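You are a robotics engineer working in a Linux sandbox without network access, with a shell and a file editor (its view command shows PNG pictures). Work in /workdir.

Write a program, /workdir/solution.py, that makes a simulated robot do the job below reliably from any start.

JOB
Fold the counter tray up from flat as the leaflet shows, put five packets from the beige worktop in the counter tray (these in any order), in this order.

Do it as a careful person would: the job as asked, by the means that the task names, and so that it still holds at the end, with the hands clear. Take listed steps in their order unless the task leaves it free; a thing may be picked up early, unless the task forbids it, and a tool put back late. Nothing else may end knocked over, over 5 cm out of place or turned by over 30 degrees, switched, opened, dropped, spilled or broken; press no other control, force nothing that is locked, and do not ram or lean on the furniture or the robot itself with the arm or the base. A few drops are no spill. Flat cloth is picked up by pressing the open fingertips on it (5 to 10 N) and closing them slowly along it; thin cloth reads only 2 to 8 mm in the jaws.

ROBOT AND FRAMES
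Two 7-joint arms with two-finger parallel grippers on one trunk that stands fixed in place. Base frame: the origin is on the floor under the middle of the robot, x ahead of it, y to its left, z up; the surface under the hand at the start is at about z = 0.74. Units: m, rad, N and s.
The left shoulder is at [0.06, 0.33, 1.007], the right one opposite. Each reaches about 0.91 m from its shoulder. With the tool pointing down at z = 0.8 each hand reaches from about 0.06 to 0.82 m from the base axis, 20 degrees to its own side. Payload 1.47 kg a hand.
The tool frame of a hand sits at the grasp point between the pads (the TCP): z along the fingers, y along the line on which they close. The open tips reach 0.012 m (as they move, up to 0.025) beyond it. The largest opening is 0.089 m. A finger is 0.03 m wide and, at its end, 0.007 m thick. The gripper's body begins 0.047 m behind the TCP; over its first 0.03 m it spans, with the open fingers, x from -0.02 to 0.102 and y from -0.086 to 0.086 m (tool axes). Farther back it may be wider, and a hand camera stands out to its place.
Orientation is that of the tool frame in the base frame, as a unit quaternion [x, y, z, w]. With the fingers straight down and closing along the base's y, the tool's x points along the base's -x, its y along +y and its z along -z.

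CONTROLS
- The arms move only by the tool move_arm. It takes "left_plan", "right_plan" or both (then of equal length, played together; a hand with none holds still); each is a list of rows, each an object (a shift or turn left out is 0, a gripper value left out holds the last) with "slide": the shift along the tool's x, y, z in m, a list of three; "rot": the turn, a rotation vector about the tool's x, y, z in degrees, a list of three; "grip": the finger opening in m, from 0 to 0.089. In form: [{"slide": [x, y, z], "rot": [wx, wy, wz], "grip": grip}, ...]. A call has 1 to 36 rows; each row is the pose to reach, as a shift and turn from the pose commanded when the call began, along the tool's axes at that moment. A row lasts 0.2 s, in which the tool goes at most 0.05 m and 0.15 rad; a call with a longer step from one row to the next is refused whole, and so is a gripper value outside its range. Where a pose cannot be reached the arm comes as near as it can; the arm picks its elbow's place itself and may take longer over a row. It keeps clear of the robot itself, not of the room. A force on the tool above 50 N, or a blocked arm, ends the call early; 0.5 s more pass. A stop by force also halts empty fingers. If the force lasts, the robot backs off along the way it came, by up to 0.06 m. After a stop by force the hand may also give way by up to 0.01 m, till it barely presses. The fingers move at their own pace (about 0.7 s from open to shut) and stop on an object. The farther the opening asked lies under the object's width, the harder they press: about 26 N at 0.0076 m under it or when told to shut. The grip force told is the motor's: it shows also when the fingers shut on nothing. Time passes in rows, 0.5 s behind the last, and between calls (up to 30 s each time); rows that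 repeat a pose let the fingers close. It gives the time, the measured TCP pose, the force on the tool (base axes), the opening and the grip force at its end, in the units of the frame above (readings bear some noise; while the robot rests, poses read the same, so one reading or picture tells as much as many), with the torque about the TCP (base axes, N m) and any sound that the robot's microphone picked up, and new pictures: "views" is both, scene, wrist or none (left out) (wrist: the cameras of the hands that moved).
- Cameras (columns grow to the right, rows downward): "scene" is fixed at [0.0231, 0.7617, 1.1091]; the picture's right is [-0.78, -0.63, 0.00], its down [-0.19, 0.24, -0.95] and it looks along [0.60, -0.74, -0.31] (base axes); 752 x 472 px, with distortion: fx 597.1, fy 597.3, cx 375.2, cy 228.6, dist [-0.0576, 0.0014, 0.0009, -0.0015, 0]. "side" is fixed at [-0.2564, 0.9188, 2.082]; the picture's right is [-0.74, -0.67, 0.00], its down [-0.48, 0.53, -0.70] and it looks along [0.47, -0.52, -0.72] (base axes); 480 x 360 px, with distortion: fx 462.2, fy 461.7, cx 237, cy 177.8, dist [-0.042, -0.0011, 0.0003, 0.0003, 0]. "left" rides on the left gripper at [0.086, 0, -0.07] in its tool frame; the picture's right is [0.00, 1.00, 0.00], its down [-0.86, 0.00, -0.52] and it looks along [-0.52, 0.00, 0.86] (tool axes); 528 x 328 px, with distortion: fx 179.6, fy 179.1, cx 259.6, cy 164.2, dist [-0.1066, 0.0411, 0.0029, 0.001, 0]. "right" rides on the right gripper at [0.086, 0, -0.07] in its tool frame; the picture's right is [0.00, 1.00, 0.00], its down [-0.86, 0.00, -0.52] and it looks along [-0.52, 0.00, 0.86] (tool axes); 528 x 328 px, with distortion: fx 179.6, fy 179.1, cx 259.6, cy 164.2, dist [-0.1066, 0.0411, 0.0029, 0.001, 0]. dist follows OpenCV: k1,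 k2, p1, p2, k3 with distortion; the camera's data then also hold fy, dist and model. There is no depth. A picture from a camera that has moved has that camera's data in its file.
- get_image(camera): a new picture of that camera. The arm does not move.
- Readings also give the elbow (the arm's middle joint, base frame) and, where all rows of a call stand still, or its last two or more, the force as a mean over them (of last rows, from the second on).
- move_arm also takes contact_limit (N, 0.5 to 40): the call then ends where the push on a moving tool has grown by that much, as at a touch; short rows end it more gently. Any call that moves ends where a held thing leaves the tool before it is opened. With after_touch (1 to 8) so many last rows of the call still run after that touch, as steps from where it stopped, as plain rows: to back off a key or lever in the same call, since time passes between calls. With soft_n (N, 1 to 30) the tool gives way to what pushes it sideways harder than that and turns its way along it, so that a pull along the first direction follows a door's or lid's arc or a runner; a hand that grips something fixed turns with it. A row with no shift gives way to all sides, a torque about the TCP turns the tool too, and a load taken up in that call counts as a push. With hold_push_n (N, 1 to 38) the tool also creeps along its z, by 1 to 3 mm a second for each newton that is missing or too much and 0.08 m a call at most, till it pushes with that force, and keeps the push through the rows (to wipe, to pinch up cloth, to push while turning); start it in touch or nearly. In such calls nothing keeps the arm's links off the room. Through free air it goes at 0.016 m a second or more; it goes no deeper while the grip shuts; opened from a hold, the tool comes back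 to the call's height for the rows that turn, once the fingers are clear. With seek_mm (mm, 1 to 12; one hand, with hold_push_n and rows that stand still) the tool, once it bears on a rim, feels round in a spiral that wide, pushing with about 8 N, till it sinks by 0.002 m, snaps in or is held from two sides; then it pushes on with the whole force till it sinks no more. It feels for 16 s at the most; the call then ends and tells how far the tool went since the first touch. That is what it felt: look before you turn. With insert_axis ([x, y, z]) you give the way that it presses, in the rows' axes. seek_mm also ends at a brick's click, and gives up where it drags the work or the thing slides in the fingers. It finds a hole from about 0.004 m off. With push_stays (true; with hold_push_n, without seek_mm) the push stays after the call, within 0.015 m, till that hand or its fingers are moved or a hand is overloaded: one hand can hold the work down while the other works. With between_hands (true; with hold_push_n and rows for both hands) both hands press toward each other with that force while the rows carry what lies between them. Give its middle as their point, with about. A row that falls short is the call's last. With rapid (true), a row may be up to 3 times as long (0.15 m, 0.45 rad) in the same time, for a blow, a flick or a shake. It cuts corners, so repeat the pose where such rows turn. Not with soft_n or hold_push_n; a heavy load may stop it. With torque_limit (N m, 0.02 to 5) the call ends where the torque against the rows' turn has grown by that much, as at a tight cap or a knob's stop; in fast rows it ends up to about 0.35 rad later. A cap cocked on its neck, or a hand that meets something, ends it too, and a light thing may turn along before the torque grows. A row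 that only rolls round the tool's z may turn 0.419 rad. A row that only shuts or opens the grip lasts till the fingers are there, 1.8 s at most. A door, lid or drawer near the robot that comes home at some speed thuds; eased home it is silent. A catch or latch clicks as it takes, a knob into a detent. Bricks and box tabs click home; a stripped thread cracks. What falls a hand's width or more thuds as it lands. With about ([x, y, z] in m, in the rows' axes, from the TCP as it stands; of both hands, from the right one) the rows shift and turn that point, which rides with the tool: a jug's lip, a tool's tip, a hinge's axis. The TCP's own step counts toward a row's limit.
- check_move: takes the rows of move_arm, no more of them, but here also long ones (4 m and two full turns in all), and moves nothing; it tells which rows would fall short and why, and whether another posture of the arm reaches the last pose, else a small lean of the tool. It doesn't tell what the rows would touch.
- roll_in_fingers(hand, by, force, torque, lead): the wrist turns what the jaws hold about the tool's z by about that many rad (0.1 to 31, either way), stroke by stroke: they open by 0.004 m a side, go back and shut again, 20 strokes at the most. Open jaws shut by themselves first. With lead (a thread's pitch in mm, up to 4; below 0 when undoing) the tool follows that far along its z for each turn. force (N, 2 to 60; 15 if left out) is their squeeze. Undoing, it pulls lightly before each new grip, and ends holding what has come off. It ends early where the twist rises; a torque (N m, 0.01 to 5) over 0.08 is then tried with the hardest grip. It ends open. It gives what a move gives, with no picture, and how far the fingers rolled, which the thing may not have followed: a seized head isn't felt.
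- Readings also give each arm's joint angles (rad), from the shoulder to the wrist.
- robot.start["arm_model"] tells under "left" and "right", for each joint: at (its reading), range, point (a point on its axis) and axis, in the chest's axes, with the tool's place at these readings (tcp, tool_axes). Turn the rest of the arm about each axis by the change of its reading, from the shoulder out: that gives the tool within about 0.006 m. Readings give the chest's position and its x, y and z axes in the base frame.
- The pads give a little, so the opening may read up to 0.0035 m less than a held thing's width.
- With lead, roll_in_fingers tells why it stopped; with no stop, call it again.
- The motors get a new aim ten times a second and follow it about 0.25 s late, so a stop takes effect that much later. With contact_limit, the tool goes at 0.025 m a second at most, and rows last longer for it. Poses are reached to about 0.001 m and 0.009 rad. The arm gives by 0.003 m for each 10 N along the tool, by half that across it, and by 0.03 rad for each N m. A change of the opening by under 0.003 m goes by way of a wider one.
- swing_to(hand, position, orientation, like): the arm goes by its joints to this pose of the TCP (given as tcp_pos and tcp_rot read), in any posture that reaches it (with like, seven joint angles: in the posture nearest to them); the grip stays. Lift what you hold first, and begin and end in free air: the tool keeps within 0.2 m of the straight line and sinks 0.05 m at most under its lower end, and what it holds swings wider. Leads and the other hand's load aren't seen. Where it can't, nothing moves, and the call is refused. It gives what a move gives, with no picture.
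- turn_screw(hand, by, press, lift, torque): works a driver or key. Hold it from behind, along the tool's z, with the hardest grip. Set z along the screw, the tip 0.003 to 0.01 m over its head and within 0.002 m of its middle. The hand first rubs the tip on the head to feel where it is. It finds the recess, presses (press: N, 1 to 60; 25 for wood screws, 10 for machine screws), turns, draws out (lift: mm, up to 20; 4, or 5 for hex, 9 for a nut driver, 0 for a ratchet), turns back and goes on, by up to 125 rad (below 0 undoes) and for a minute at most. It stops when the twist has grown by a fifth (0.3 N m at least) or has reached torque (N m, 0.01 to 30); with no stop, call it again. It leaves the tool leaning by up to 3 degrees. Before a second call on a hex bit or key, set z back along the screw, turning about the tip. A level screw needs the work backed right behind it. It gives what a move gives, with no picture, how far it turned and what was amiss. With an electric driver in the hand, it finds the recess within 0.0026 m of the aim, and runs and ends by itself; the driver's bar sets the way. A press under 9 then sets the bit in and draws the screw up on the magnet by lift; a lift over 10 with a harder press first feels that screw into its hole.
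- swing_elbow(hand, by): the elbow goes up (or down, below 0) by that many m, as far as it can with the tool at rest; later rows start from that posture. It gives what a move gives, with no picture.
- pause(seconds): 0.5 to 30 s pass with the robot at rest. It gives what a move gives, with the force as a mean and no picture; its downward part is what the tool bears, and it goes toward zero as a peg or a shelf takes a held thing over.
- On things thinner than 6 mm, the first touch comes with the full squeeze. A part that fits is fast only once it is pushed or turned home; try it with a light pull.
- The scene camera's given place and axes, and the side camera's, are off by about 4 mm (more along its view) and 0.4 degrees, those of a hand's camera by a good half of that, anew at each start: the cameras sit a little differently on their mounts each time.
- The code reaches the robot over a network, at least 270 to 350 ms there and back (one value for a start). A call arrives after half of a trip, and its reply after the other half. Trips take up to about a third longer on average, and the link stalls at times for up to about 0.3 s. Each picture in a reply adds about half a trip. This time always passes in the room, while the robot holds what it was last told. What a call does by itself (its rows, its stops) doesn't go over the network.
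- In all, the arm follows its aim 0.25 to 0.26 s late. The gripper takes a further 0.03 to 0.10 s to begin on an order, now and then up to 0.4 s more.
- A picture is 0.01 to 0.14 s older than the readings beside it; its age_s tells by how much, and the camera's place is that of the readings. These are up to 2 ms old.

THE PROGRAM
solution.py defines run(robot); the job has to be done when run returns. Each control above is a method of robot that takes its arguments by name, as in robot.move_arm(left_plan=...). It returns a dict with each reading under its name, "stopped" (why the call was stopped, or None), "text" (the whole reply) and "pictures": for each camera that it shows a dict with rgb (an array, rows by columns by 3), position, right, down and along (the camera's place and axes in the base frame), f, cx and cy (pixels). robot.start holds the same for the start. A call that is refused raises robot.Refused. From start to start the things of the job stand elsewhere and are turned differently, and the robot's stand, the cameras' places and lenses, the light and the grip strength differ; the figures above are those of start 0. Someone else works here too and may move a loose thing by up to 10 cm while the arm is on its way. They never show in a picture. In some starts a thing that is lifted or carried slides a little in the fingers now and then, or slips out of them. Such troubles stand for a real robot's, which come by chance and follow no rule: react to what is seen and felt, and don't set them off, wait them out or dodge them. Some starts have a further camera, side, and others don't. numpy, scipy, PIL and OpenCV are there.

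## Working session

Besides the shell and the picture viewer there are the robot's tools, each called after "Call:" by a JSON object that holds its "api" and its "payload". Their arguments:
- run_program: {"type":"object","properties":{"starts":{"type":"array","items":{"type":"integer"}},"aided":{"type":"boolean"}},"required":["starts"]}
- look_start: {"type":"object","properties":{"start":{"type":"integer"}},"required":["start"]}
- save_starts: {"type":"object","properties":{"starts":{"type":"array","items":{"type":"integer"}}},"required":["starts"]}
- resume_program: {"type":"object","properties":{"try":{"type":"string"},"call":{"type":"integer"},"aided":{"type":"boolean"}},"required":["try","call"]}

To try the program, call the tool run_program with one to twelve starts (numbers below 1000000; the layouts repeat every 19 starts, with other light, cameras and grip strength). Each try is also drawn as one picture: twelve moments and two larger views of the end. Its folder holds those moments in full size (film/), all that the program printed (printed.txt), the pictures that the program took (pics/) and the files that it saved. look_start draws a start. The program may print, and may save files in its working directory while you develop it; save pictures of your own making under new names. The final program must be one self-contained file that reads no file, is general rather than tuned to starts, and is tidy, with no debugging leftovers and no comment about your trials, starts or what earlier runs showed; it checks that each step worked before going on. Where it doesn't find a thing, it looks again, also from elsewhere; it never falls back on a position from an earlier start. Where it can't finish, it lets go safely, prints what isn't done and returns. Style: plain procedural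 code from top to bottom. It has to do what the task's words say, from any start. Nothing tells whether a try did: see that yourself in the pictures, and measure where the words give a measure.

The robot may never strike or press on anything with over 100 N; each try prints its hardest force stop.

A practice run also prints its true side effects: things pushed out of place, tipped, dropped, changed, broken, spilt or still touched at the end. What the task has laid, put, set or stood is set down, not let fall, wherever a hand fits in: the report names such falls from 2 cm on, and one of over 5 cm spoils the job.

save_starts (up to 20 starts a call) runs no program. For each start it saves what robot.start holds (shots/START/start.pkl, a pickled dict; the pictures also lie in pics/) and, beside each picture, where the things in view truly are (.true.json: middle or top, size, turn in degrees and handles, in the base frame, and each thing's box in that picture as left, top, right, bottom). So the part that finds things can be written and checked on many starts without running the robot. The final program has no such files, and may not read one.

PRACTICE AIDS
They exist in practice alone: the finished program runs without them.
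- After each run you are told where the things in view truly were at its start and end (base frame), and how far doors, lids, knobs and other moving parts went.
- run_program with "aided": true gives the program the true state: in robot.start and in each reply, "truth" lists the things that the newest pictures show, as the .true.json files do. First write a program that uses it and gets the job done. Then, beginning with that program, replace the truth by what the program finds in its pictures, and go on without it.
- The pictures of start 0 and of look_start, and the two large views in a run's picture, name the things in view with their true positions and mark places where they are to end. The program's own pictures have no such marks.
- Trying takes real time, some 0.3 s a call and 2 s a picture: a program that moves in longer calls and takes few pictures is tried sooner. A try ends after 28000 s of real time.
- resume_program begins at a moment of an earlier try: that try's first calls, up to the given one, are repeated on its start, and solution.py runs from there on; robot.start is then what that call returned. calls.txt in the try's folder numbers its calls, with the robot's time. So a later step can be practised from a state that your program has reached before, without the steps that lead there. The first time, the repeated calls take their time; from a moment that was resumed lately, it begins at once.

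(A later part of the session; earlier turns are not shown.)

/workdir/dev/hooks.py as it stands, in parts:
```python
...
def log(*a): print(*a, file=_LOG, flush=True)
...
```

```bash
cd /workdir; for s in 313 47 113 56; do echo "#### $s"; awk '/bring|== fold_ears\(.right/{p=1} p' runs/159_start$s/log.txt | grep -E "located|confirmed|held |FAILED|^==|now " | sed -n '1,60p' | awk '/fill_tray/{exit} {print}' | cut -c1-175 | head -$([ $s = 56 ] && echo 60 || echo 17); done
```

```text
#### 313
== fold_ears('right',) W 81 84 | L E 90 87 F 0 -0 0 | R E 94 86 F 0 0 0 call 199 t=422
  confirmed err [ 0.6 -0.8  0.5] share 1.00 sd [0.2 0.4 0.1]
  located 217 [492 120 -21] err [ 0.8  0.5 -0.4] share 1.00 sd [0.3 0.3 0.1] wall-1=83 wall1=80 || W 81 84 | L E 90 87 F 0 1 12 | R E 94 86 F 0 0 0
  confirmed err [ 0.8  0.6 -0.5] share 1.00 sd [0.5 0.4 0.2]
  confirmed err [ 0.9  0.9 -0.4] share 0.99 sd [0.5 0.3 0.2]
  held right [ 0.9  0.8 -0.4] [492 121 -21]
  located 247 [491 121 -21] err [ 0.1 -0.1 -0.5] share 1.00 sd [0.5 0.3 0.1] wall-1=85 wall1=86 || W 81 86 | L E 90 90 F 90 94 85 | R E 93 85 F 0 0 0
== fold_end('left',) W 81 86 | L E 90 90 F 90 94 85 | R E 93 85 F 0 0 0 call 247 t=526
  confirmed err [-0.1  0.8 -0.2] share 1.00 sd [0.3 0.2 0.1]
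  located 263 [492 125 -21] err [ 0.9 -0.2 -0.3] share 0.99 sd [0.5 0.3 0.1] wall-1=85 wall1=87 || W 81 86 | L E 90 90 F 90 94 85 | R E 93 85 F 0 5 12
  confirmed err [ 0.7 -0.5 -0.4] share 0.98 sd [0.5 0.3 0.2]
  confirmed err [ 0.8 -0.1 -0.2] share 0.97 sd [0.5 0.3 0.2]
  held left [ 0.9  0.  -0.2] [491 125 -21]
      STOP 281 stopped in row 4 (right hand): the held thing left the tool; the commanded pose is now the measured one
  located 295 [494 126 -21] err [-0.   0.5 -0.1] share 1.00 sd [0.7 0.4 0.2] wall-1=86 wall1=87 || W 87 86 | L E 90 90 F 90 94 85 | R E 90 90 F 90 93 86
== fold_end('right',) W 87 86 | L E 90 90 F 90 94 85 | R E 90 90 F 90 93 86 call 295 t=626
  confirmed err [-2.   0.1 -0.3] share 0.99 sd [0.2 0.2 0.1]
#### 47
== fold_ears('right',) W 82 83 | L E 90 88 F 0 -0 -0 | R E 93 86 F 0 0 0 call 197 t=414
  confirmed err [1.4 0.8 0.4] share 1.00 sd [0.2 0.4 0.1]
  located 214 [487 133 -19] err [0.7 1.2 0.3] share 1.00 sd [0.3 0.3 0.1] wall-1=83 wall1=82 || W 82 83 | L E 90 88 F -0 0 12 | R E 93 86 F 0 -0 0
  confirmed err [0.7 1.4 0.3] share 1.00 sd [0.5 0.3 0.2]
  confirmed err [0.5 1.2 0.3] share 1.00 sd [0.5 0.3 0.2]
  held right [0.5 1.1 0.3] [486 133 -19]
  located 245 [487 132 -19] err [ 0.5 -1.   0.2] share 1.00 sd [0.5 0.4 0.1] wall-1=85 wall1=88 || W 88 83 | L E 90 90 F 90 94 85 | R E 92 85 F 0 -0 0
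== fold_end('left',) W 88 83 | L E 90 90 F 90 94 85 | R E 92 85 F 0 -0 0 call 245 t=514
  confirmed err [0.4 0.6 0.5] share 1.00 sd [0.4 0.2 0.1]
  located 261 [488 135 -19] err [ 1.2 -0.9  0.5] share 1.00 sd [0.5 0.4 0.1] wall-1=84 wall1=89 || W 88 83 | L E 90 90 F 90 94 85 | R E 92 85 F 0 4 12
  confirmed err [ 1.2 -1.9  0.3] share 1.00 sd [0.4 0.3 0.2]
  confirmed err [ 1.2 -1.5  0.5] share 0.99 sd [0.4 0.3 0.2]
  held left [ 1.3 -1.   0.6] [487 135 -18]
  located 291 [490 137 -18] err [ 3.3 -0.1 -0.2] share 1.00 sd [0.6 0.4 0.1] wall-1=82 wall1=91 || W 88 86 | L E 90 90 F 90 94 85 | R E 90 90 F 90 94 85
== fold_end('right',) W 88 86 | L E 90 90 F 90 94 85 | R E 90 90 F 90 94 85 call 291 t=610
  confirmed err [-0.2 -0.6 -0.3] share 1.00 sd [0.2 0.3 0.1]
      STOP 302 stopped in row 16 (left hand): the force on the tool changed by as much as was asked; the commanded pose now lies on the row's lin
#### 113
== fold_ears('right',) W 82 84 | L E 89 85 F 0 0 0 | R E 91 87 F 0 0 -0 call 230 t=488
  confirmed err [ 0.3  0.2 -0.5] share 1.00 sd [0.2 0.4 0. ]
  located 249 [546 102   1] err [ 0.6  1.8 -0.5] share 1.00 sd [0.3 0.3 0.1] wall-1=84 wall1=83 || W 82 84 | L E 89 85 F 0 2 11 | R E 90 87 F -0 0 -0
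  confirmed err [ 0.7  2.2 -0.5] share 1.00 sd [0.5 0.3 0.2]
  confirmed err [ 0.8  2.2 -0.5] share 1.00 sd [0.5 0.3 0.2]
  held right [ 0.7  2.  -0.5] [546 102   1]
  located 281 [546 103   1] err [ 1.7  1.3 -0. ] share 1.00 sd [0.5 0.3 0.1] wall-1=85 wall1=87 || W 86 86 | L E 90 90 F 90 95 84 | R E 90 86 F 0 0 -0
== fold_end('left',) W 86 86 | L E 90 90 F 90 95 84 | R E 90 86 F 0 0 -0 call 281 t=595
  confirmed err [0.6 1.2 0.4] share 1.00 sd [0.7 0.2 0.2]
  located 297 [545 107   1] err [ 1.3  1.2 -0.7] share 1.00 sd [0.5 0.3 0.1] wall-1=85 wall1=87 || W 86 86 | L E 90 90 F 90 95 84 | R E 90 86 F 0 5 9
  confirmed err [ 0.6  0.7 -0.5] share 1.00 sd [0.5 0.3 0.2]
  confirmed err [ 0.8  1.  -0.5] share 0.99 sd [0.5 0.3 0.2]
  held left [ 1.2  1.2 -0.6] [545 107   1]
  located 329 [546 111   1] err [ 1.2  1.6 -0.8] share 1.00 sd [0.7 0.3 0.2] wall-1=85 wall1=87 || W 86 86 | L E 90 90 F 90 95 85 | R E 90 90 F 89 91 88
== fold_end('right',) W 86 86 | L E 90 90 F 90 95 85 | R E 90 90 F 89 91 88 call 329 t=698
      STOP 336 stopped in row 16 (right hand): the force on the tool changed by as much as was asked; the commanded pose now lies on the row's li
      STOP 347 stopped in row 16 (left hand): the force on the tool changed by as much as was asked; the commanded pose now lies on the row's lin
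#### 56
== fold_ears('right',) W 83 81 | L E 90 88 F 0 0 -0 | R E 91 89 F 0 0 -0 call 238 t=496
  confirmed err [ 0.8 -0.3  0.5] share 1.00 sd [0.2 0.4 0.1]
  located 254 [548  90   2] err [-0.3  0.9  0.4] share 1.00 sd [0.3 0.3 0.1] wall-1=80 wall1=83 || W 83 81 | L E 90 88 F 0 3 12 | R E 91 89 F 0 -0 0
  confirmed err [-0.6  1.3  0.2] share 1.00 sd [0.5 0.3 0.2]
  confirmed err [-0.4  1.   0.1] share 1.00 sd [0.5 0.3 0.2]
  held right [-0.2  0.8  0.2] [547  90   2]
FAILED 279 the end wall did not close between the fingers [('fold_end', 1042), ('pinch_end', 990)] W 84 81 | L E 95 95 F 91 64 38 | R E 91 89 F 0 -0 0
   now W 84 81 | L E 96 97 F 91 64 38 | R E 91 89 F 0 -0 0
  located 287 [546  21   2] err [-0.1  2.9 -0.2] share 1.00 sd [0.6 0.6 0.1] ear-1-1=86 ear-11=86 ear1-1=86 ear11=86 inner-1=-1 inner1=30 outer-1=2 outer1=55 top-1=-2 top1=30 
  located 302 [546  19   2] err [ 0.3  0.6 -0.4] share 1.00 sd [0.6 0.3 0.1] wall-1=83 wall1=84 || W 84 84 | L E 90 88 F 54 34 30 | R E 90 88 F 0 -0 -0
  confirmed err [-0.1  2.6 -0.8] share 0.98 sd [0.6 0.5 0.3]
  confirmed err [ 0.1  1.8 -0.7] share 0.98 sd [0.6 0.5 0.3]
  held right [ 0.3  0.8 -0.5] [546  20   1]
FAILED 319 the pad lost the end flap [('fold_end', 1041), ('roll_end', 969)] W 84 84 | L E 90 88 F 64 52 44 | R E 90 88 F 0 -0 -0
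   now W 84 84 | L E 90 88 F 64 52 44 | R E 90 88 F 0 -0 -0
  located 326 [546  17   2] err [-0.2  0.2 -0.2] share 0.97 sd [0.6 0.4 0.1] ear-1-1=86 ear-11=86 ear1-1=86 ear11=86 inner-1=-1 inner1=40 outer-1=2 outer1=53 top-1=-2 top1=19 
  located 343 [546  17   2] err [ 0.   0.4 -0.2] share 0.97 sd [0.6 0.2 0.1] wall-1=84 wall1=84 || W 84 84 | L E 90 88 F 54 34 30 | R E 90 88 F 0 -0 -0
  confirmed err [-0.2  0.2 -0.4] share 0.93 sd [0.6 0.4 0.3]
  confirmed err [-0.4  0.3 -0.5] share 0.93 sd [0.6 0.4 0.3]
  held right [-0.3  0.4 -0.4] [546  17   2]
FAILED 370 the end wall did not close between the fingers [('fold_end', 1042), ('pinch_end', 990)] W 84 87 | L E 85 84 F 44 67 55 | R E 90 88 F 0 -0 -0
   now W 84 87 | L E 85 84 F 43 67 55 | R E 90 88 F 0 -0 -0 tilt 2
  located 381 [546  11   3] err [ 0.3 -0.1  0.6] share 1.00 sd [0.5 0.5 0.1] ear-1-1=86 ear-11=86 ear1-1=86 ear11=86 inner-1=-3 inner1=39 outer-1=4 outer1=29 top-1=-4 top1=36 
  located 396 [546  11   2] err [0.2 0.3 0.1] share 0.99 sd [0.4 0.2 0.1] wall-1=85 wall1=88 || W 84 86 | L E 83 82 F 29 38 33 | R E 90 88 F 0 -0 0
  confirmed err [ 0.   0.3 -0. ] share 0.99 sd [0.5 0.3 0.2]
  confirmed err [ 0.2  0.2 -0.1] share 0.99 sd [0.5 0.3 0.2]
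  held right [ 0.3  0.2 -0.1] [545  11   2]
  located 428 [549  10   2] err [-0.5  0.4  0. ] share 1.00 sd [0.6 0.3 0.1] wall-1=85 wall1=86 || W 88 85 | L E 90 90 F 89 91 88 | R E 90 88 F 0 1 0
== fold_end('left',) W 88 85 | L E 90 90 F 89 91 88 | R E 90 88 F 0 1 0 call 428 t=902
  confirmed err [0.4 1.2 0.2] share 0.99 sd [0.8 0.2 0.2]
  located 445 [548  12   2] err [ 0.1  0.6 -0.2] share 1.00 sd [0.6 0.3 0.1] wall-1=85 wall1=86 || W 88 85 | L E 90 90 F 89 91 88 | R E 90 88 F 0 2 13
  confirmed err [-0.1  0.4 -0. ] share 0.99 sd [0.5 0.3 0.2]
  confirmed err [-0.5  0.5  0.1] share 1.00 sd [0.5 0.3 0.2]
  held left [-0.4  0.6  0. ] [548  12   2]
  located 477 [549  15   2] err [ 1.1  0.8 -0.2] share 1.00 sd [0.7 0.3 0.2] wall-1=85 wall1=88 || W 86 85 | L E 90 90 F 89 91 88 | R E 90 90 F 89 92 87
== fold_end('right',) W 86 85 | L E 90 90 F 89 91 88 | R E 90 90 F 89 92 87 call 477 t=1006
      STOP 485 stopped in row 16 (right hand): the force on the tool changed by as much as was asked; the commanded pose now lies on the row's li
      STOP 496 stopped in row 16 (left hand): the force on the tool changed by as much as was asked; the commanded pose now lies on the row's lin
  confirmed err [-0.3  1.5  0.2] share 0.99 sd [0.1 0.2 0.1]
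      STOP 512 stopped in row 16 (right hand): the force on the tool changed by as much as was asked; the commanded pose now lies on the row's li
  confirmed err [-0.   0.1  0.1] share 1.00 sd [0.4 0.3 0.2]
      STOP 526 stopped in row 16 (right hand): the force on the tool changed by as much as was asked; the commanded pose now lies on the row's li
  confirmed err [-0.4 -0.4 -0.5] share 1.00 sd [0.3 0.2 0.1]
      STOP 542 stopped in row 16 (left hand): the force on the tool changed by as much as was asked; the commanded pose now lies on the row's lin
  confirmed err [ 0.4 -0.2 -0.4] share 0.98 sd [0.1 0.2 0.1]
      STOP 557 stopped in row 16 (left hand): the force on the tool changed by as much as was asked; the commanded pose now lies on the row's lin
  confirmed err [ 0.   0.4 -0.2] share 0.96 sd [0.5 0.3 0.2]
      STOP 572 stopped in row 16 (left hand): the force on the tool changed by as much as was asked; the commanded pose now lies on the row's lin
  located 577 [549  15   2] err [ 0.9  0.7 -0.3] share 1.00 sd [0.7 0.3 0.2] wall-1=85 wall1=88 || W 87 86 | L E 90 90 F 89 91 88 | R E 90 90 F 90 92 87
```

```bash
cd /workdir; awk '/located 254/{p=1} /located 428/{exit} p' runs/159_start56/log.txt | cut -c1-170 | grep -v "slots\|working place\|stock"; echo; grep -c "FAILED" runs/1[1-4]*_start*/log.txt | grep -v ":0" | tr '\n' ' '; echo; grep -h "FAILED" runs/1[1-4]*_start*/log.txt | grep -v "test drop\|packet" | cut -c1-150
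```

```text
  located 254 [548  90   2] err [-0.3  0.9  0.4] share 1.00 sd [0.3 0.3 0.1] wall-1=80 wall1=83 || W 83 81 | L E 90 88 F 0 3 12 | R E 91 89 F 0 -0 0
  confirmed err [-0.6  1.3  0.2] share 1.00 sd [0.5 0.3 0.2]
   257 lower:2 r e[-1.4 1.1 0.9] f[-1 0 0] g0.0/23 
   258 hold_tray:10 r e[0.9 2.9 5.3] f[1 1 6] g0.0/22 
   259 hold_tray:13 r e[2.3 5.2 10.3] f[1 3 11] g0.0/22 
   260 hold_tray:13 r e[2.4 5.4 12. ] f[2 3 14] g0.0/22 
  confirmed err [-0.4  1.   0.1] share 1.00 sd [0.5 0.3 0.2]
  held right [-0.2  0.8  0.2] [547  90   2]
   263 lower:2 l e[1.3 -0.8 -0.7] f[0 0 0] g55.8/0 | r e f[1 1 15] g0.0/22 
   264 roll_end:10 l e[1.1 -0.9 -1.1] f[0 1 0] g55.8/0 | r e f[1 1 14] g0.0/22 
   265 roll_end:12 l e[2. -1.4 -1.4] f[3 1 1] g56.5/2 | r e f[1 1 15] g0.0/22 
   266 roll_end:12 l e[3.4 -1.2 -1.1] f[4 0 0] g56.5/2 | r e f[1 2 14] g0.0/22 
   268 roll_end:15 l e[1.7 -0.3 -0. ] f[3 0 3] g56.5/2 | r e f[-1 0 15] g0.0/22 
   269 roll_end:18 l e[-1.2 -1.6 0.9] f[-1 1 4] g0.0/23 | r e f[0 1 16] g0.0/22 
   270 roll_end:19 l e[-0.1 -1.9 0.3] f[-1 0 3] g58.5/1 | r e f[0 1 16] g0.0/22 
   271 pinch_end:2 l e[6.  3.3 10.3] f[10 -2 18] g39.0/0 | r e f[0 1 15] g0.0/22 
   272 pinch_end:3 l e f[2 1 13] g40.4/1 | r e[-2.2 2.3 0.5] f[0 0 0] g0.0/23 
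   273 pinch_end:5 l e[0.3 4.6 11. ] f[1 3 17] g34.4/11 
   279 fold_end:18 l e[0.8 0.9 7.4] f[3 -2 15] g83.5/0 
FAILED 279 the end wall did not close between the fingers [('fold_end', 1042), ('pinch_end', 990)] W 84 81 | L E 95 95 F 91 64 38 | R E 91 89 F 0 -0 0
   now W 84 81 | L E 96 97 F 91 64 38 | R E 91 89 F 0 -0 0
   281 let_go:6 l e[2. 0.2 3.5] f[3 -1 10] g85.2/0 
   282 let_go:14 l e[-0.6 -0.1 -0.4] f[0 0 0] g88.7/0 
   283 let_go:14 r e[-2.6 2.  0.5] f[1 -1 1] g0.0/23 
  located 287 [546  21   2] err [-0.1  2.9 -0.2] share 1.00 sd [0.6 0.6 0.1] ear-1-1=86 ear-11=86 ear1-1=86 ear11=86 inner-1=-1 inner1=30 outer-1=2 outer1=55 top-1=-2 top
  located 302 [546  19   2] err [ 0.3  0.6 -0.4] share 1.00 sd [0.6 0.3 0.1] wall-1=83 wall1=84 || W 84 84 | L E 90 88 F 54 34 30 | R E 90 88 F 0 -0 -0
  confirmed err [-0.1  2.6 -0.8] share 0.98 sd [0.6 0.5 0.3]
   306 lower:2 r e[3.3 0.2 0.3] f[0 -1 0] g0.0/21 
   307 hold_tray:10 r e[0.3 2.3 4.6] f[2 3 9] g0.0/22 
   308 hold_tray:13 r e[1.1 3.8 7.1] f[0 1 14] g0.0/22 
  confirmed err [ 0.1  1.8 -0.7] share 0.98 sd [0.6 0.5 0.3]
  held right [ 0.3  0.8 -0.5] [546  20   1]
   311 lower:2 l e[-0.5 -0.9 -0.8] f[0 0 1] g56.3/0 | r e f[1 3 13] g0.0/22 
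   312 roll_end:10 l e[0.2 -0.9 -1. ] f[0 0 -1] g56.3/0 | r e f[1 2 14] g0.0/22 
   313 roll_end:12 l e[0.6 -0.8 -0.6] f[1 0 0] g56.3/0 | r e f[1 2 12] g0.0/22 
   314 roll_end:12 l e[0.5 -0.2 -0.8] f[0 0 0] g56.3/0 | r e f[0 2 13] g0.0/22 
   315 roll_end:12 l e[-0.2 -1.6 0.4] f[0 0 0] g56.3/0 | r e f[-1 1 14] g0.0/22 
   316 roll_end:12 l e[0.6 -1.5 0.3] f[0 0 0] g56.3/0 | r e f[0 2 13] g0.0/22 
   317 roll_end:12 l e[0.2 -0.9 -0.5] f[1 1 0] g56.3/0 | r e f[0 3 13] g0.0/22 
   318 roll_end:15 l e[-0.9 -0.4 -0.8] f[0 0 1] g56.3/0 | r e f[0 2 13] g0.0/22 
   319 fold_end:18 l e[-0.1 -0.3 -0.8] f[0 -1 2] g88.9/0 | r e f[0 1 13] g0.0/22 
FAILED 319 the pad lost the end flap [('fold_end', 1041), ('roll_end', 969)] W 84 84 | L E 90 88 F 64 52 44 | R E 90 88 F 0 -0 -0
   now W 84 84 | L E 90 88 F 64 52 44 | R E 90 88 F 0 -0 -0
   321 let_go:6 r e[-0.8 -1.1 -3.4] f[0 1 1] g0.0/22 
   322 let_go:14 l e[-0.5 -1.7 0. ] f[0 0 -1] g88.9/0 
   323 let_go:14 r e[-1. -0.6 0.5] f[0 0 0] g0.0/21 
  located 326 [546  17   2] err [-0.2  0.2 -0.2] share 0.97 sd [0.6 0.4 0.1] ear-1-1=86 ear-11=86 ear1-1=86 ear11=86 inner-1=-1 inner1=40 outer-1=2 outer1=53 top-1=-2 top
  located 343 [546  17   2] err [ 0.   0.4 -0.2] share 0.97 sd [0.6 0.2 0.1] wall-1=84 wall1=84 || W 84 84 | L E 90 88 F 54 34 30 | R E 90 88 F 0 -0 -0
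  confirmed err [-0.2  0.2 -0.4] share 0.93 sd [0.6 0.4 0.3]
   346 lower:2 r e[0.1 -1.3 -0.2] f[0 0 0] g0.0/23 
   347 hold_tray:10 r e[1. 2.1 4.7] f[1 0 4] g0.0/23 
   348 hold_tray:13 r e[2.6 5.5 10.1] f[1 1 14] g0.0/22 
  confirmed err [-0.4  0.3 -0.5] share 0.93 sd [0.6 0.4 0.3]
  held right [-0.3  0.4 -0.4] [546  17   2]
   352 lower:2 l e[-0.9 -1.4 -0.2] f[0 0 -1] g56.1/0 | r e f[2 1 15] g0.0/22 
   353 roll_end:10 l e[-0.4 -0.7 -1.2] f[0 0 -1] g56.1/0 | r e f[2 0 15] g0.0/22 
   354 roll_end:12 l e[-1. -2.3 0.5] f[0 0 0] g56.1/0 | r e f[1 0 15] g0.0/22 
   355 roll_end:12 l e[-0.2 -2.1 0.4] f[0 0 0] g56.1/0 | r e f[1 1 16] g0.0/22 
   356 roll_end:12 l e[-0.5 -1.9 0.6] f[0 0 0] g56.1/0 | r e f[3 0 16] g0.0/22 
   357 roll_end:12 l e[-1. -1.6 1.7] f[0 0 0] g56.1/0 | r e f[1 1 15] g0.0/22 
   358 roll_end:12 l e[-1.1 -1.3 0.9] f[0 0 0] g56.1/0 | r e f[2 0 15] g0.0/22 
   359 roll_end:15 l e[0.7 -0.4 1.1] f[0 0 2] g56.1/0 | r e f[1 0 16] g0.0/22 
   360 roll_end:18 l e[-0.3 0.9 0.5] f[0 0 1] g0.1/21 | r e f[2 -1 16] g0.0/22 
   361 roll_end:19 l e[-0.2 -0.8 1.1] f[0 0 3] g57.7/0 | r e f[1 0 15] g0.0/22 
   362 pinch_end:2 l e[-2.  1.9 10.7] f[1 -3 16] g59.2/12 | r e f[2 1 14] g0.0/22 
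   363 pinch_end:3 l e f[-1 0 14] g61.5/11 | r e[1. -1.9 -2.7] f[0 0 0] g0.0/23 
   364 pinch_end:5 l e[-2.1 1.6 5.8] f[-3 -1 8] g70.7/3 
   370 fold_end:18 l e[-0.5 -0.2 6.2] f[0 -3 10] g86.8/0 
FAILED 370 the end wall did not close between the fingers [('fold_end', 1042), ('pinch_end', 990)] W 84 87 | L E 85 84 F 44 67 55 | R E 90 88 F 0 -0 -0
   now W 84 87 | L E 85 84 F 43 67 55 | R E 90 88 F 0 -0 -0 tilt 2
   372 let_go:6 l e[0.8 0.9 3.4] f[0 1 3] g88.4/0 
   373 let_go:14 l e[-0.1 -1.8 -0.3] f[0 0 0] g88.4/0 
   374 let_go:14 r e[1.  2.1 -0.6] f[0 1 0] g0.0/22 
  NOFIT 378 share 0.76 sd [0.5 3.1 0.1] W 84 86 | L E 83 82 F 29 38 33 | R E 90 88 F 0 -0 -0
  located 381 [546  11   3] err [ 0.3 -0.1  0.6] share 1.00 sd [0.5 0.5 0.1] ear-1-1=86 ear-11=86 ear1-1=86 ear11=86 inner-1=-3 inner1=39 outer-1=4 outer1=29 top-1=-4 top
  located 396 [546  11   2] err [0.2 0.3 0.1] share 0.99 sd [0.4 0.2 0.1] wall-1=85 wall1=88 || W 84 86 | L E 83 82 F 29 38 33 | R E 90 88 F 0 -0 0
  confirmed err [ 0.   0.3 -0. ] share 0.99 sd [0.5 0.3 0.2]
   399 lower:2 r e[-0.5 0.6 0.1] f[1 0 0] g0.3/23 
   400 hold_tray:10 r e[0.5 3.5 4.4] f[0 2 6] g0.3/22 
   401 hold_tray:13 r e[1.6 5.5 9.2] f[0 2 14] g0.3/22 
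  confirmed err [ 0.2  0.2 -0.1] share 0.99 sd [0.5 0.3 0.2]
  held right [ 0.3  0.2 -0.1] [545  11   2]
   404 lower:2 l e[-1.3 -2. -0.1] f[0 0 0] g88.6/0 | r e f[0 2 13] g0.3/22 
   405 gather_end:5 l e[0.6 -1.2 1.6] f[1 0 3] g59.8/0 | r e f[0 1 13] g0.3/22 
   406 pinch_end:2 l e[-2.2 -1.7 0.7] f[-1 1 1] g36.0/0 | r e f[-5 1 15] g0.3/22 
   407 pinch_end:3 r e[1.7 -1.1 -0.7] f[-1 -1 1] g0.3/23 
   408 pinch_end:5 l e[-1. -1. -0.4] f[1 -1 0] g9.1/14 
   409 draw_end:4 l e[-0.7 0.3 -0. ] f[0 0 0] g18.6/1 
   410 draw_end:5 l e[-2.  1.4 4.5] f[0 0 6] g9.3/15 
   411 draw_end:6 l e[-0.3 0.2 -0.2] f[0 0 0] g9.3/15 
   412 draw_end:4 l e[0.1 0.3 0.8] f[0 0 -1] g18.5/0 
   413 draw_end:5 l e[-2.2 6.2 13.4] f[2 2 18] g9.1/16 
   414 draw_end:6 l e[-1.1 -1.3 1.4] f[0 0 2] g9.1/16 
   415 draw_end:4 l e[-0.5 -1.  0.3] f[0 0 0] g18.0/0 
      heard click, click
   416 draw_end:5 l e[-2.7 4.8 13.4] f[1 -1 18] g9.6/16 
   417 draw_end:6 l e[-0.6 -0.6 1.8] f[1 -1 5] g9.6/16 
   418 draw_end:10 l e[-0.9 -0.3 0.7] f[0 -1 -1] g29.4/0 
   419 draw_end:11 l e[0.7 0.2 1.5] f[0 0 1] g29.4/0 
   421 press_end:5 l e[-0.7 -1.  1.2] f[-1 -1 0] g0.2/23 
   422 press_end:7 l e[-2.9 6.4 12. ] f[-1 5 16] g0.2/23 
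   423 press_end:9 l e[-4.1 6.3 10.8] f[0 -1 27] g0.2/23 
   424 press_end:10 l e[1.2 0.9 -1.2] f[0 0 0] g0.2/23 

runs/110_start47/log.txt:1 runs/110_start57/log.txt:2 runs/110_start59/log.txt:6 runs/110_start60/log.txt:1 runs/110_start62/log.txt:6 runs/110_start63/log.txt:1 runs/110_start65/log.txt:2 runs/110_start67/log.txt:1 runs/121_start58/log.txt:6 runs/121_start59/log.txt:2 runs/121_start62/log.txt:1 runs/128_start58/log.txt:1 runs/128_start69/log.txt:1 runs/128_start70/log.txt:1 runs/128_start75/log.txt:1 runs/131_start108/log.txt:2 runs/131_start110/log.txt:1 runs/131_start112/log.txt:5 runs/131_start113/log.txt:1 runs/131_start117/log.txt:1 runs/131_start118/log.txt:3 runs/147_start108/log.txt:2 runs/147_start210/log.txt:1 
FAILED 253 the end wall did not close between the fingers [('fold_end', 1006), ('lock_end', 962)] W 81 83 | L E 88 87 F 52 37 72 | R E 90 86 F 0 0 0
FAILED 248 the tabs did not click [('fold_end', 1015)] W 83 86 | L E 90 90 F 90 60 120 | R E 89 88 F 1 1 0 tilt 1
FAILED 304 the tabs did not click [('fold_end', 1015)] W 86 86 | L E 90 90 F 90 60 120 | R E 88 88 F 1 1 1
FAILED 395 the tabs did not click [('fold_end', 1015)] W 86 86 | L E 90 90 F 90 60 120 | R E 88 87 F 0 1 -0
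FAILED 471 the tabs did not click [('fold_end', 1015)] W 88 86 | L E 90 90 F 90 60 120 | R E 88 87 F 0 0 0
FAILED 545 the tabs did not click [('fold_end', 1015)] W 88 86 | L E 90 90 F 90 60 120 | R E 87 87 F 1 0 0 tilt 1
FAILED 620 the tabs did not click [('fold_end', 1015)] W 88 86 | L E 90 90 F 90 60 120 | R E 87 87 F 1 1 0
FAILED 72 a pose was out of reach [('fold_walls', 880), ('pry', 844), ('move', 1391), ('move', 531)] W 0 0 | L E 0 -0 F 0 0 -0 | R E 0 0 F 0 -0 0
FAILED 124 a pose was out of reach [('fold_walls', 880), ('pry', 844), ('move', 1391), ('move', 531)] W 0 0 | L E 0 0 F 0 0 -0 | R E 0 0 F 0 -0 0
FAILED 182 a pose was out of reach [('fold_walls', 880), ('pry', 844), ('move', 1391), ('move', 531)] W 0 0 | L E 0 0 F 0 0 0 | R E 0 0 F 0 0 0
FAILED 240 a pose was out of reach [('fold_walls', 880), ('pry', 844), ('move', 1391), ('move', 531)] W 0 0 | L E 0 0 F 0 0 0 | R E 0 0 F 0 0 0
FAILED 298 a pose was out of reach [('fold_walls', 880), ('pry', 844), ('move', 1391), ('move', 531)] W 0 0 | L E 0 0 F 0 0 0 | R E 0 0 F 0 0 0
FAILED 357 a pose was out of reach [('fold_walls', 880), ('pry', 844), ('move', 1391), ('move', 531)] W 1 0 | L E 0 0 F 0 0 0 | R E 0 0 F 0 0 0
FAILED 362 the tray was not where it had been seen [('fill_tray', 1271), ('stow', 1255), ('g', 1400), ('confirm_tray', 696)] W 86 86 | L E 90 90 F 90 
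FAILED 280 the tabs did not click [('fold_end', 1034)] W 80 81 | L E 90 87 F 48 37 70 | R E 91 90 F 0 0 -0
FAILED 332 the tabs did not click [('fold_end', 1034)] W 86 86 | L E 90 87 F 47 38 72 | R E 91 89 F 0 0 -0
FAILED 384 the tabs did not click [('fold_end', 1034)] W 86 87 | L E 90 87 F 52 37 72 | R E 90 89 F 0 0 0
FAILED 438 the tabs did not click [('fold_end', 1034)] W 86 86 | L E 90 87 F 52 37 72 | R E 90 89 F 0 0 0
FAILED 490 the tabs did not click [('fold_end', 1034)] W 86 86 | L E 90 87 F 52 38 72 | R E 90 88 F 0 0 0
FAILED 539 the tabs did not click [('fold_end', 1034)] W 86 86 | L E 90 87 F 46 38 72 | R E 90 88 F 0 0 0
FAILED 134 a pose was out of reach [('fold_walls', 894), ('pry', 849), ('flank', 835), ('travel', 571)] W 88 0 | L E -12 0 F 0 0 -0 | R E -12 0 F 0 -0
FAILED 177 a pose was out of reach [('fold_walls', 894), ('pry', 849), ('flank', 835), ('travel', 571)] W 88 0 | L E -12 0 F 0 0 -0 | R E -12 0 F 0 0 
FAILED 201 a pose was out of reach [('fold_walls', 894), ('pry', 849), ('flank', 835), ('travel', 571)] W 88 0 | L E -12 0 F 0 0 -0 | R E -12 0 F 0 0 
FAILED 538 a pose was out of reach [('fill_tray', 1292), ('stow', 1277), ('set_down', 1132), ('move', 1412)] W 90 86 | L E 90 90 F 90 93 86 | R E 90 9
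FAILED 172 something was in the hand's way [('make_room', 1215), ('g', 1421), ('park', 1156), ('pick', 1111)] W 88 85 | L E -13 -1 F 0 0 0 | R E -13 -
```

```bash
cd /workdir; awk '/located 249/{p=1} /located 281/{exit} p' runs/159_start113/log.txt | cut -c1-170; ls runs/159_start56/pics | grep scene; ls runs/159_start56/*.pkl
```

```text
  located 249 [546 102   1] err [ 0.6  1.8 -0.5] share 1.00 sd [0.3 0.3 0.1] wall-1=84 wall1=83 || W 82 84 | L E 89 85 F 0 2 11 | R E 90 87 F -0 0 -0
  confirmed err [ 0.7  2.2 -0.5] share 1.00 sd [0.5 0.3 0.2]
   252 lower:2 r e[0.5 -0.4 -0.8] f[0 0 -1] g0.1/17 
   253 hold_tray:10 r e[2.6 2.5 5.4] f[0 1 8] g0.1/15 
   254 hold_tray:13 r e[3.7 4.2 8.8] f[-1 1 15] g0.1/15 
   255 hold_tray:13 r e[3.2 3.6 7.4] f[0 0 13] g0.1/15 
  confirmed err [ 0.8  2.2 -0.5] share 1.00 sd [0.5 0.3 0.2]
  held right [ 0.7  2.  -0.5] [546 102   1]
   258 lower:2 l e[-0.2 1.3 -0.6] f[0 0 1] g56.0/0 | r e f[1 0 13] g0.1/15 
   259 roll_end:10 l e[-0.2 0.6 -0.3] f[0 0 0] g56.0/0 | r e f[0 -1 12] g0.1/15 
   260 roll_end:12 l e[2.5 0.1 -0.6] f[4 -1 0] g56.9/2 | r e f[0 1 13] g0.1/15 
   262 roll_end:15 l e[2.3 0.6 1.3] f[3 0 3] g56.9/1 | r e f[-1 0 12] g0.1/15 
   263 roll_end:18 l e[-0.9 -0.  2.2] f[0 0 4] g0.0/17 | r e f[0 0 12] g0.1/15 
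   264 roll_end:19 l e[0.4 -0.4 0.7] f[-1 0 2] g59.0/1 | r e f[-1 1 14] g0.1/15 
   265 pinch_end:2 l e[-1.2 -0.2 -0.9] f[-1 0 4] g36.1/1 | r e f[0 -1 14] g0.1/15 
   266 pinch_end:3 r e[1.3 -0.7 -1.7] f[0 -1 0] g0.1/17 
   267 pinch_end:5 l e[-0.3 0.8 1.5] f[-1 0 4] g20.9/16 
   269 draw_end:4 l e[-0.3 1. -0.3] f[0 0 -1] g17.5/0 
      heard click, click
   270 draw_end:5 l e[-1.1 6.  8.9] f[-1 1 13] g9.2/12 
   271 draw_end:6 l e[0.  0. -0.6] f[0 0 1] g9.2/12 
   272 draw_end:10 l e[0.2 0.2 0.5] f[-1 0 -1] g29.7/0 
   273 draw_end:11 l e[-2.1 1.2 0.7] f[-1 0 0] g29.7/0 
   275 press_end:5 l e[-0.1 -0.6 -0.6] f[1 0 1] g0.0/17 
   276 press_end:7 l e[-1.4 7.1 10.9] f[-1 5 14] g0.0/18 
   277 press_end:9 l e[-1.8 7.  9.4] f[1 -1 25] g0.0/17 
   278 press_end:10 l e[0.5 1.1 -3.5] f[0 0 -1] g0.0/17 
000_scene.json
000_scene.png
325_scene.json
325_scene.png
367_scene.json
367_scene.png
420_scene.json
420_scene.png
runs/159_start56/cp_14.pkl
runs/159_start56/cp_172.pkl
runs/159_start56/cp_197.pkl
runs/159_start56/cp_218.pkl
runs/159_start56/cp_238.pkl
runs/159_start56/cp_428.pkl
runs/159_start56/cp_477.pkl
runs/159_start56/cp_580.pkl
runs/159_start56/cp_64.pkl
runs/159_start56/fit_378.pkl
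```

```bash
cd /workdir; cp dev/clean_154.py solution.py; ls -lt dev/t*.py | head; cat dev/t7.py dev/t6.py dev/t5.py | cut -c1-220 | head -120; for r in runs/11[1-9]_* runs/12[0-7]_*; do [ -f $r/log.txt ] && echo "$r $(grep -c '  \* ' $r/log.txt) $(grep -o '^SHIFT.*\|^OFF.*\|^ERR.*' $r/solution.py | head -2 | tr '\n' ' ')"; done | grep -v " 0 $"
```

```text
-rw-r--r-- 1 agent agent 1343 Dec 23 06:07 dev/t9.py
-rw-r--r-- 1 agent agent 2406 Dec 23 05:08 dev/t8.py
-rw-r--r-- 1 agent agent 1220 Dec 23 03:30 dev/t.py
-rw-r--r-- 1 agent agent  737 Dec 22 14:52 dev/t7.py
-rw-r--r-- 1 agent agent  157 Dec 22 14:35 dev/t6.py
-rw-r--r-- 1 agent agent  935 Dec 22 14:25 dev/t5.py
-rw-r--r-- 1 agent agent 1220 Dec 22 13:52 dev/t4.py
-rw-r--r-- 1 agent agent 1913 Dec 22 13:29 dev/t3.py
-rw-r--r-- 1 agent agent  323 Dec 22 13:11 dev/t2.py
-rw-r--r-- 1 agent agent  412 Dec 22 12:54 dev/t1.py
def run(robot):
    begin(robot); D['scene'] = False
    try:
        state['packets'].sort(key=lambda p: abs(p[1]))
        n = sum(hand_for(p) == 'right' for p in state['packets'])
        slots = {'left': SLOTS[n:], 'right': SLOTS[:n][::-1]}
        while state['packets']:
            try: stow(0, slots[hand_for(state['packets'][0])].pop(0))
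            except Failed as e:
                log('FAILED', e)
                if any(holding(h) for h in HANDS): raise
            dump_views('inside', look_inside())
        checkpoint('done')
    except Failed as e:
        import traceback; log('FAILED', e, [(f.name, f.lineno) for f in traceback.extract_tb(e.__traceback__)][1:3], angles()); state['robot'].get_image(camera='scene')
def run(robot):
    begin(robot); D['scene'] = True
    try:
        fold_end('right'); checkpoint('right')
    except Failed as e:
        log('FAILED', e)
def fine():
    for cam in ('scene',): state['robot'].get_image(camera=cam)
    f = true_folds(); T = D['truth']['counter tray']; c, u, v = axes(_pl(T)); p, R, g = measured('right'); tip = p + R[:, 2] * tip_length(max(g, 0)) - c
    log('      ', ' '.join('%s=%.1f' % (''.join(map(str, k)), x) for k, x in sorted(f.items()) if k[0] == 'wall' or k[-1] == -1), T['tilt'], 'tip', np.array([tip @ u, tip @ v, tip[2]]) * 1000)
def run(robot):
    begin(robot); D['scene'] = False
    state['aim'] = {h: opened(measured(h), 0) for h in HANDS}
    hand = 'right'; end = -1; fine(); state['tray'] = _pl(D['truth']['counter tray'])
    c, u, v = axes(state["tray"])
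    top = tips_at(c + u * end * (HALF_LENGTH - 0.006) + UP * 0.056, pointing_down(v))
    for d in (-0.003, -0.001, 0.001, 0.003, 0.005, 0.008, 0.011, 0.014, 0.017):
        move({hand: [raised(top, -d)]}, 0.003); fine()
    move({hand: [top, raised(top, 0.04)]}, 0.01); fine()
runs/111_start59 10 
runs/112_start59 14 
runs/113_start47 9 
runs/114_start59 4 
runs/115_start59 9 
runs/116_start59 7 
runs/117_start59 18 
runs/118_start59 7 
runs/119_start59 7 
runs/120_start59 14 
runs/122_start58 12 
runs/123_start68 12 
runs/124_start58 13 
runs/125_start59 13 
runs/126_start58 17 
runs/127_start68 13 
```

```bash
cd /workdir; python3 - <<'PY'
import glob,re,numpy as np
out=[]
for f in sorted(glob.glob('runs/12[89]_start*/log.txt')+glob.glob('runs/13[0-4]_start*/log.txt')+glob.glob('runs/14[7]_start*/log.txt')+glob.glob('runs/159_start*/log.txt')):
    L=open(f).read().split('\n'); cur=None
    for l in L:
        m=re.search(r'located \d+ \[(.*?)\] err \[(.*?)\]',l)
        if m:
            place=np.array(m.group(1).split(),float)
            if cur and 'pin' in cur:
                F=re.search(('L' if cur['s']>0 else 'R')+r' E \S+ \S+ F (\S+) (\S+) (\S+)',l); cur['F']=F.groups() if F else None; out.append(cur); cur=None
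        m=re.search(r'(confirmed err|held \w+) \[(.*?)\]',l)
        if m: err=np.array(m.group(2).split(),float)
        if ' roll_end:10 ' in l:
            s=1 if re.search(r'l e\[',l) else -1; a=np.radians(place[2]); u=np.array([-np.sin(a),np.cos(a)])*s
            cur=dict(f=f.split('/')[1],s=s,err=round(float(err[:2]@u),1),far=0)
        if cur and ' roll_end:12 ' in l: cur['far']+=1
        if cur and ' pinch_end:2 ' in l: cur['tuck']=re.search(r'e\[.*?\] (f\[.*?\] g\S+)',l).group(1)
        if cur and ' pinch_end:5 ' in l: cur['pin']=re.search(r'e\[.*?\] (f\[.*?\] g\S+)',l).group(1)
out.sort(key=lambda c:c['err'])
print(len(out))
for c in out: print(c['f'][:3]+c['f'][9:],c['s'],c['err'],c['far'],c['tuck'],c['pin'],*(c['F'] or ()))
PY
```

```text
63
159113 -1 -1.2 1 f[1 0 1] g36.2/1 f[0 0 0] g9.1/15 89 91 88
131117 1 -1.0 1 f[-1 -1 3] g36.5/1 f[0 1 -1] g9.2/21 90 94 85
15956 -1 -0.6 1 f[2 0 2] g36.2/1 f[0 1 1] g9.1/20 89 92 87
12875 -1 -0.4 1 f[2 1 2] g36.8/1 f[2 -1 6] g9.3/24 90 94 85
131110 1 -0.3 1 f[-1 0 3] g35.9/1 f[0 0 0] g9.3/28 90 94 86
159313 -1 -0.3 1 f[1 -1 3] g36.8/0 f[1 0 6] g9.4/20 90 93 86
12858 1 -0.2 1 f[-1 0 3] g36.1/1 f[1 1 0] g10.7/12 90 93 86
131104 1 -0.2 1 f[-1 0 3] g36.9/1 f[1 -2 2] g9.1/22 90 95 85
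147110 1 -0.2 1 f[-1 0 4] g36.3/1 f[0 1 0] g9.1/21 90 93 86
147118 1 -0.2 1 f[-2 1 3] g36.1/1 f[0 -1 6] g9.2/20 90 95 84
12874 1 0.0 1 f[-1 1 4] g36.2/0 f[-1 0 3] g21.2/19 90 94 85
130104 1 -0.0 1 f[-3 1 2] g36.2/1 f[1 -1 7] g9.3/22 90 95 84
131116 1 -0.0 2 f[-1 0 4] g36.3/1 f[2 0 6] g9.5/23 90 95 84
131105 1 0.1 2 f[-1 0 3] g35.8/1 f[-1 -1 2] g9.0/28 90 94 85
131114 1 0.1 1 f[-1 1 3] g36.2/1 f[-1 -2 4] g9.1/13 90 95 84
131105 -1 0.2 1 f[1 -1 4] g36.4/1 f[-1 0 1] g9.2/24 90 95 84
131116 -1 0.2 1 f[2 1 1] g36.7/2 f[0 -2 6] g9.2/28 90 95 84
12871 -1 0.3 1 f[1 0 3] g36.5/1 f[1 -1 8] g9.3/22 90 95 85
12874 -1 0.3 1 f[2 0 2] g36.9/1 f[2 -1 7] g22.4/17 90 95 85
147108 -1 0.3 1 f[2 1 3] g36.0/2 f[1 -1 8] g9.0/18 90 95 84
147110 -1 0.3 1 f[2 0 4] g36.0/1 f[1 1 4] g9.0/19 90 95 84
131113 -1 0.4 1 f[2 0 2] g36.1/1 f[-1 -2 4] g9.0/16 90 95 84
147210 1 0.4 1 f[-1 -2 3] g36.2/1 f[1 -1 6] g9.2/23 90 94 85
15956 1 0.4 5 f[1 -3 16] g59.2/12 f[-3 -1 8] g70.7/3 29 38 33
12869 -1 0.5 2 f[2 1 3] g36.0/1 f[0 1 2] g9.3/24 90 95 84
12871 1 0.5 1 f[-2 -1 3] g35.9/1 f[0 0 0] g9.1/21 90 94 85
12873 1 0.5 1 f[-2 1 4] g36.1/1 f[0 1 5] g21.1/22 90 95 84
131115 1 0.5 1 f[-3 -1 2] g36.3/1 f[0 1 -1] g9.2/18 90 94 85
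147118 -1 0.5 1 f[1 0 4] g35.8/1 f[-2 -1 8] g8.9/25 90 94 85
15947 -1 0.5 1 f[2 0 3] g35.8/1 f[-1 0 5] g9.4/25 90 94 85
12870 -1 0.6 3 f[2 0 3] g36.5/1 f[-1 0 0] g9.2/24 90 95 84
131108 1 0.6 1 f[-2 -1 2] g35.8/1 f[0 0 3] g9.2/23 90 95 84
131110 -1 0.6 1 f[2 0 4] g36.0/1 f[0 1 6] g9.3/23 90 94 85
131111 1 0.6 1 f[-1 0 4] g36.6/1 f[0 2 -1] g9.4/17 90 94 85
131112 -1 0.6 2 f[1 1 2] g36.4/1 f[0 0 4] g9.0/16 90 94 85
131118 1 0.6 1 f[-1 -1 5] g35.9/0 f[0 -1 2] g9.0/23 89 91 88
147108 1 0.6 1 f[-2 0 3] g36.1/2 f[0 0 6] g9.2/24 90 95 84
131111 -1 0.7 1 f[2 -2 3] g36.0/0 f[0 0 0] g9.1/21 90 94 85
147213 1 0.7 1 f[-2 0 2] g36.3/1 f[-1 1 5] g9.2/14 90 95 84
12869 1 0.8 2 f[-2 -1 3] g36.3/1 f[0 0 1] g9.1/22 90 92 87
12870 1 0.8 1 f[-2 -1 3] g35.9/1 f[1 0 0] g9.2/27 90 94 86
12873 -1 0.8 1 f[1 0 3] g36.1/0 f[-1 -3 7] g20.0/22 90 94 86
147112 1 0.8 1 f[-1 0 3] g36.5/1 f[0 0 0] g9.2/19 89 92 88
15956 1 0.8 2 f[10 -2 18] g39.0/0 f[1 3 17] g34.4/11 54 34 30
131104 -1 0.9 1 f[1 0 3] g35.7/1 f[-1 0 0] g8.9/15 89 92 87
131112 1 0.9 1 f[-2 2 3] g36.4/1 f[0 0 0] g9.0/21 90 94 85
131114 -1 0.9 2 f[2 1 4] g36.9/1 f[0 -1 6] g9.5/21 90 94 85
131118 -1 0.9 1 f[2 0 3] g35.9/1 f[0 -1 6] g9.2/23 90 94 85
12872 1 1.0 1 f[-1 0 3] g36.3/1 f[0 0 7] g9.2/19 90 95 84
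130104 -1 1.0 1 f[0 -1 3] g36.7/0 f[1 0 4] g9.3/24 90 93 86
131108 -1 1.0 1 f[4 0 2] g36.7/2 f[0 -1 4] g9.1/24 90 94 86
131115 -1 1.0 1 f[2 0 3] g35.9/1 f[0 -1 6] g22.2/18 90 94 85
131117 -1 1.0 2 f[2 0 2] g36.1/1 f[-1 1 6] g8.8/23 90 94 85
147112 -1 1.1 1 f[2 0 3] g36.3/1 f[2 -1 5] g23.6/17 90 95 84
159313 1 1.1 1 f[-2 1 2] g36.2/1 f[-2 -2 8] g9.2/22 90 94 85
12875 1 1.2 2 f[-1 0 3] g36.1/1 f[-1 -1 5] g9.1/14 90 95 84
147210 -1 1.2 1 f[1 -1 3] g36.4/1 f[-1 -2 5] g9.2/23 90 95 85
15947 1 1.2 1 f[-1 2 3] g36.2/1 f[0 -1 8] g9.3/21 90 94 85
147213 -1 1.4 1 f[2 -1 3] g36.7/1 f[0 -1 0] g9.2/22 90 94 86
12858 -1 1.5 2 f[0 -1 4] g36.3/1 f[1 -1 6] g25.3/16 90 94 85
12872 -1 1.6 1 f[2 0 3] g35.9/1 f[-1 0 6] g9.3/22 89 91 88
159113 1 2.0 1 f[-1 0 4] g36.1/1 f[-1 0 4] g20.9/16 90 95 84
131113 1 2.1 1 f[-2 0 3] g37.0/1 f[0 0 0] g9.2/11 90 95 84
```

```bash
cd /workdir && cmp solution.py dev/clean_154.py && echo same && wc -l solution.py && ls src dev | head -100
```

```text
same
1410 solution.py
dev:
c.sh
clean_129.py
clean_136.py
clean_154.py
clear.py
drops.sh
e0.py
e1.py
e10.py
e11.py
e12.py
e13.py
e14.py
e15.py
e16.py
e17.py
e18.py
e2.py
e3.py
e4.py
e5.py
e6.py
e7.py
e8.py
e9.py
ends.sh
final.sh
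fitk.py
full.py
hooks.py
inside.py
kin.py
l2.sh
last.sh
lg.sh
lib.py
locks.py
mk.sh
pries.py
replay.py
short.sh
showfit.py
t.py
t1.py
t2.py
t3.py
t4.py
t5.py
t6.py
t7.py
t8.py
t9.py
tile.py
topview.py

src:
1_head.py
2_vision.py
3_motion.py
4_survey.py
5_fold.py
6_packets.py
7_main.py
```

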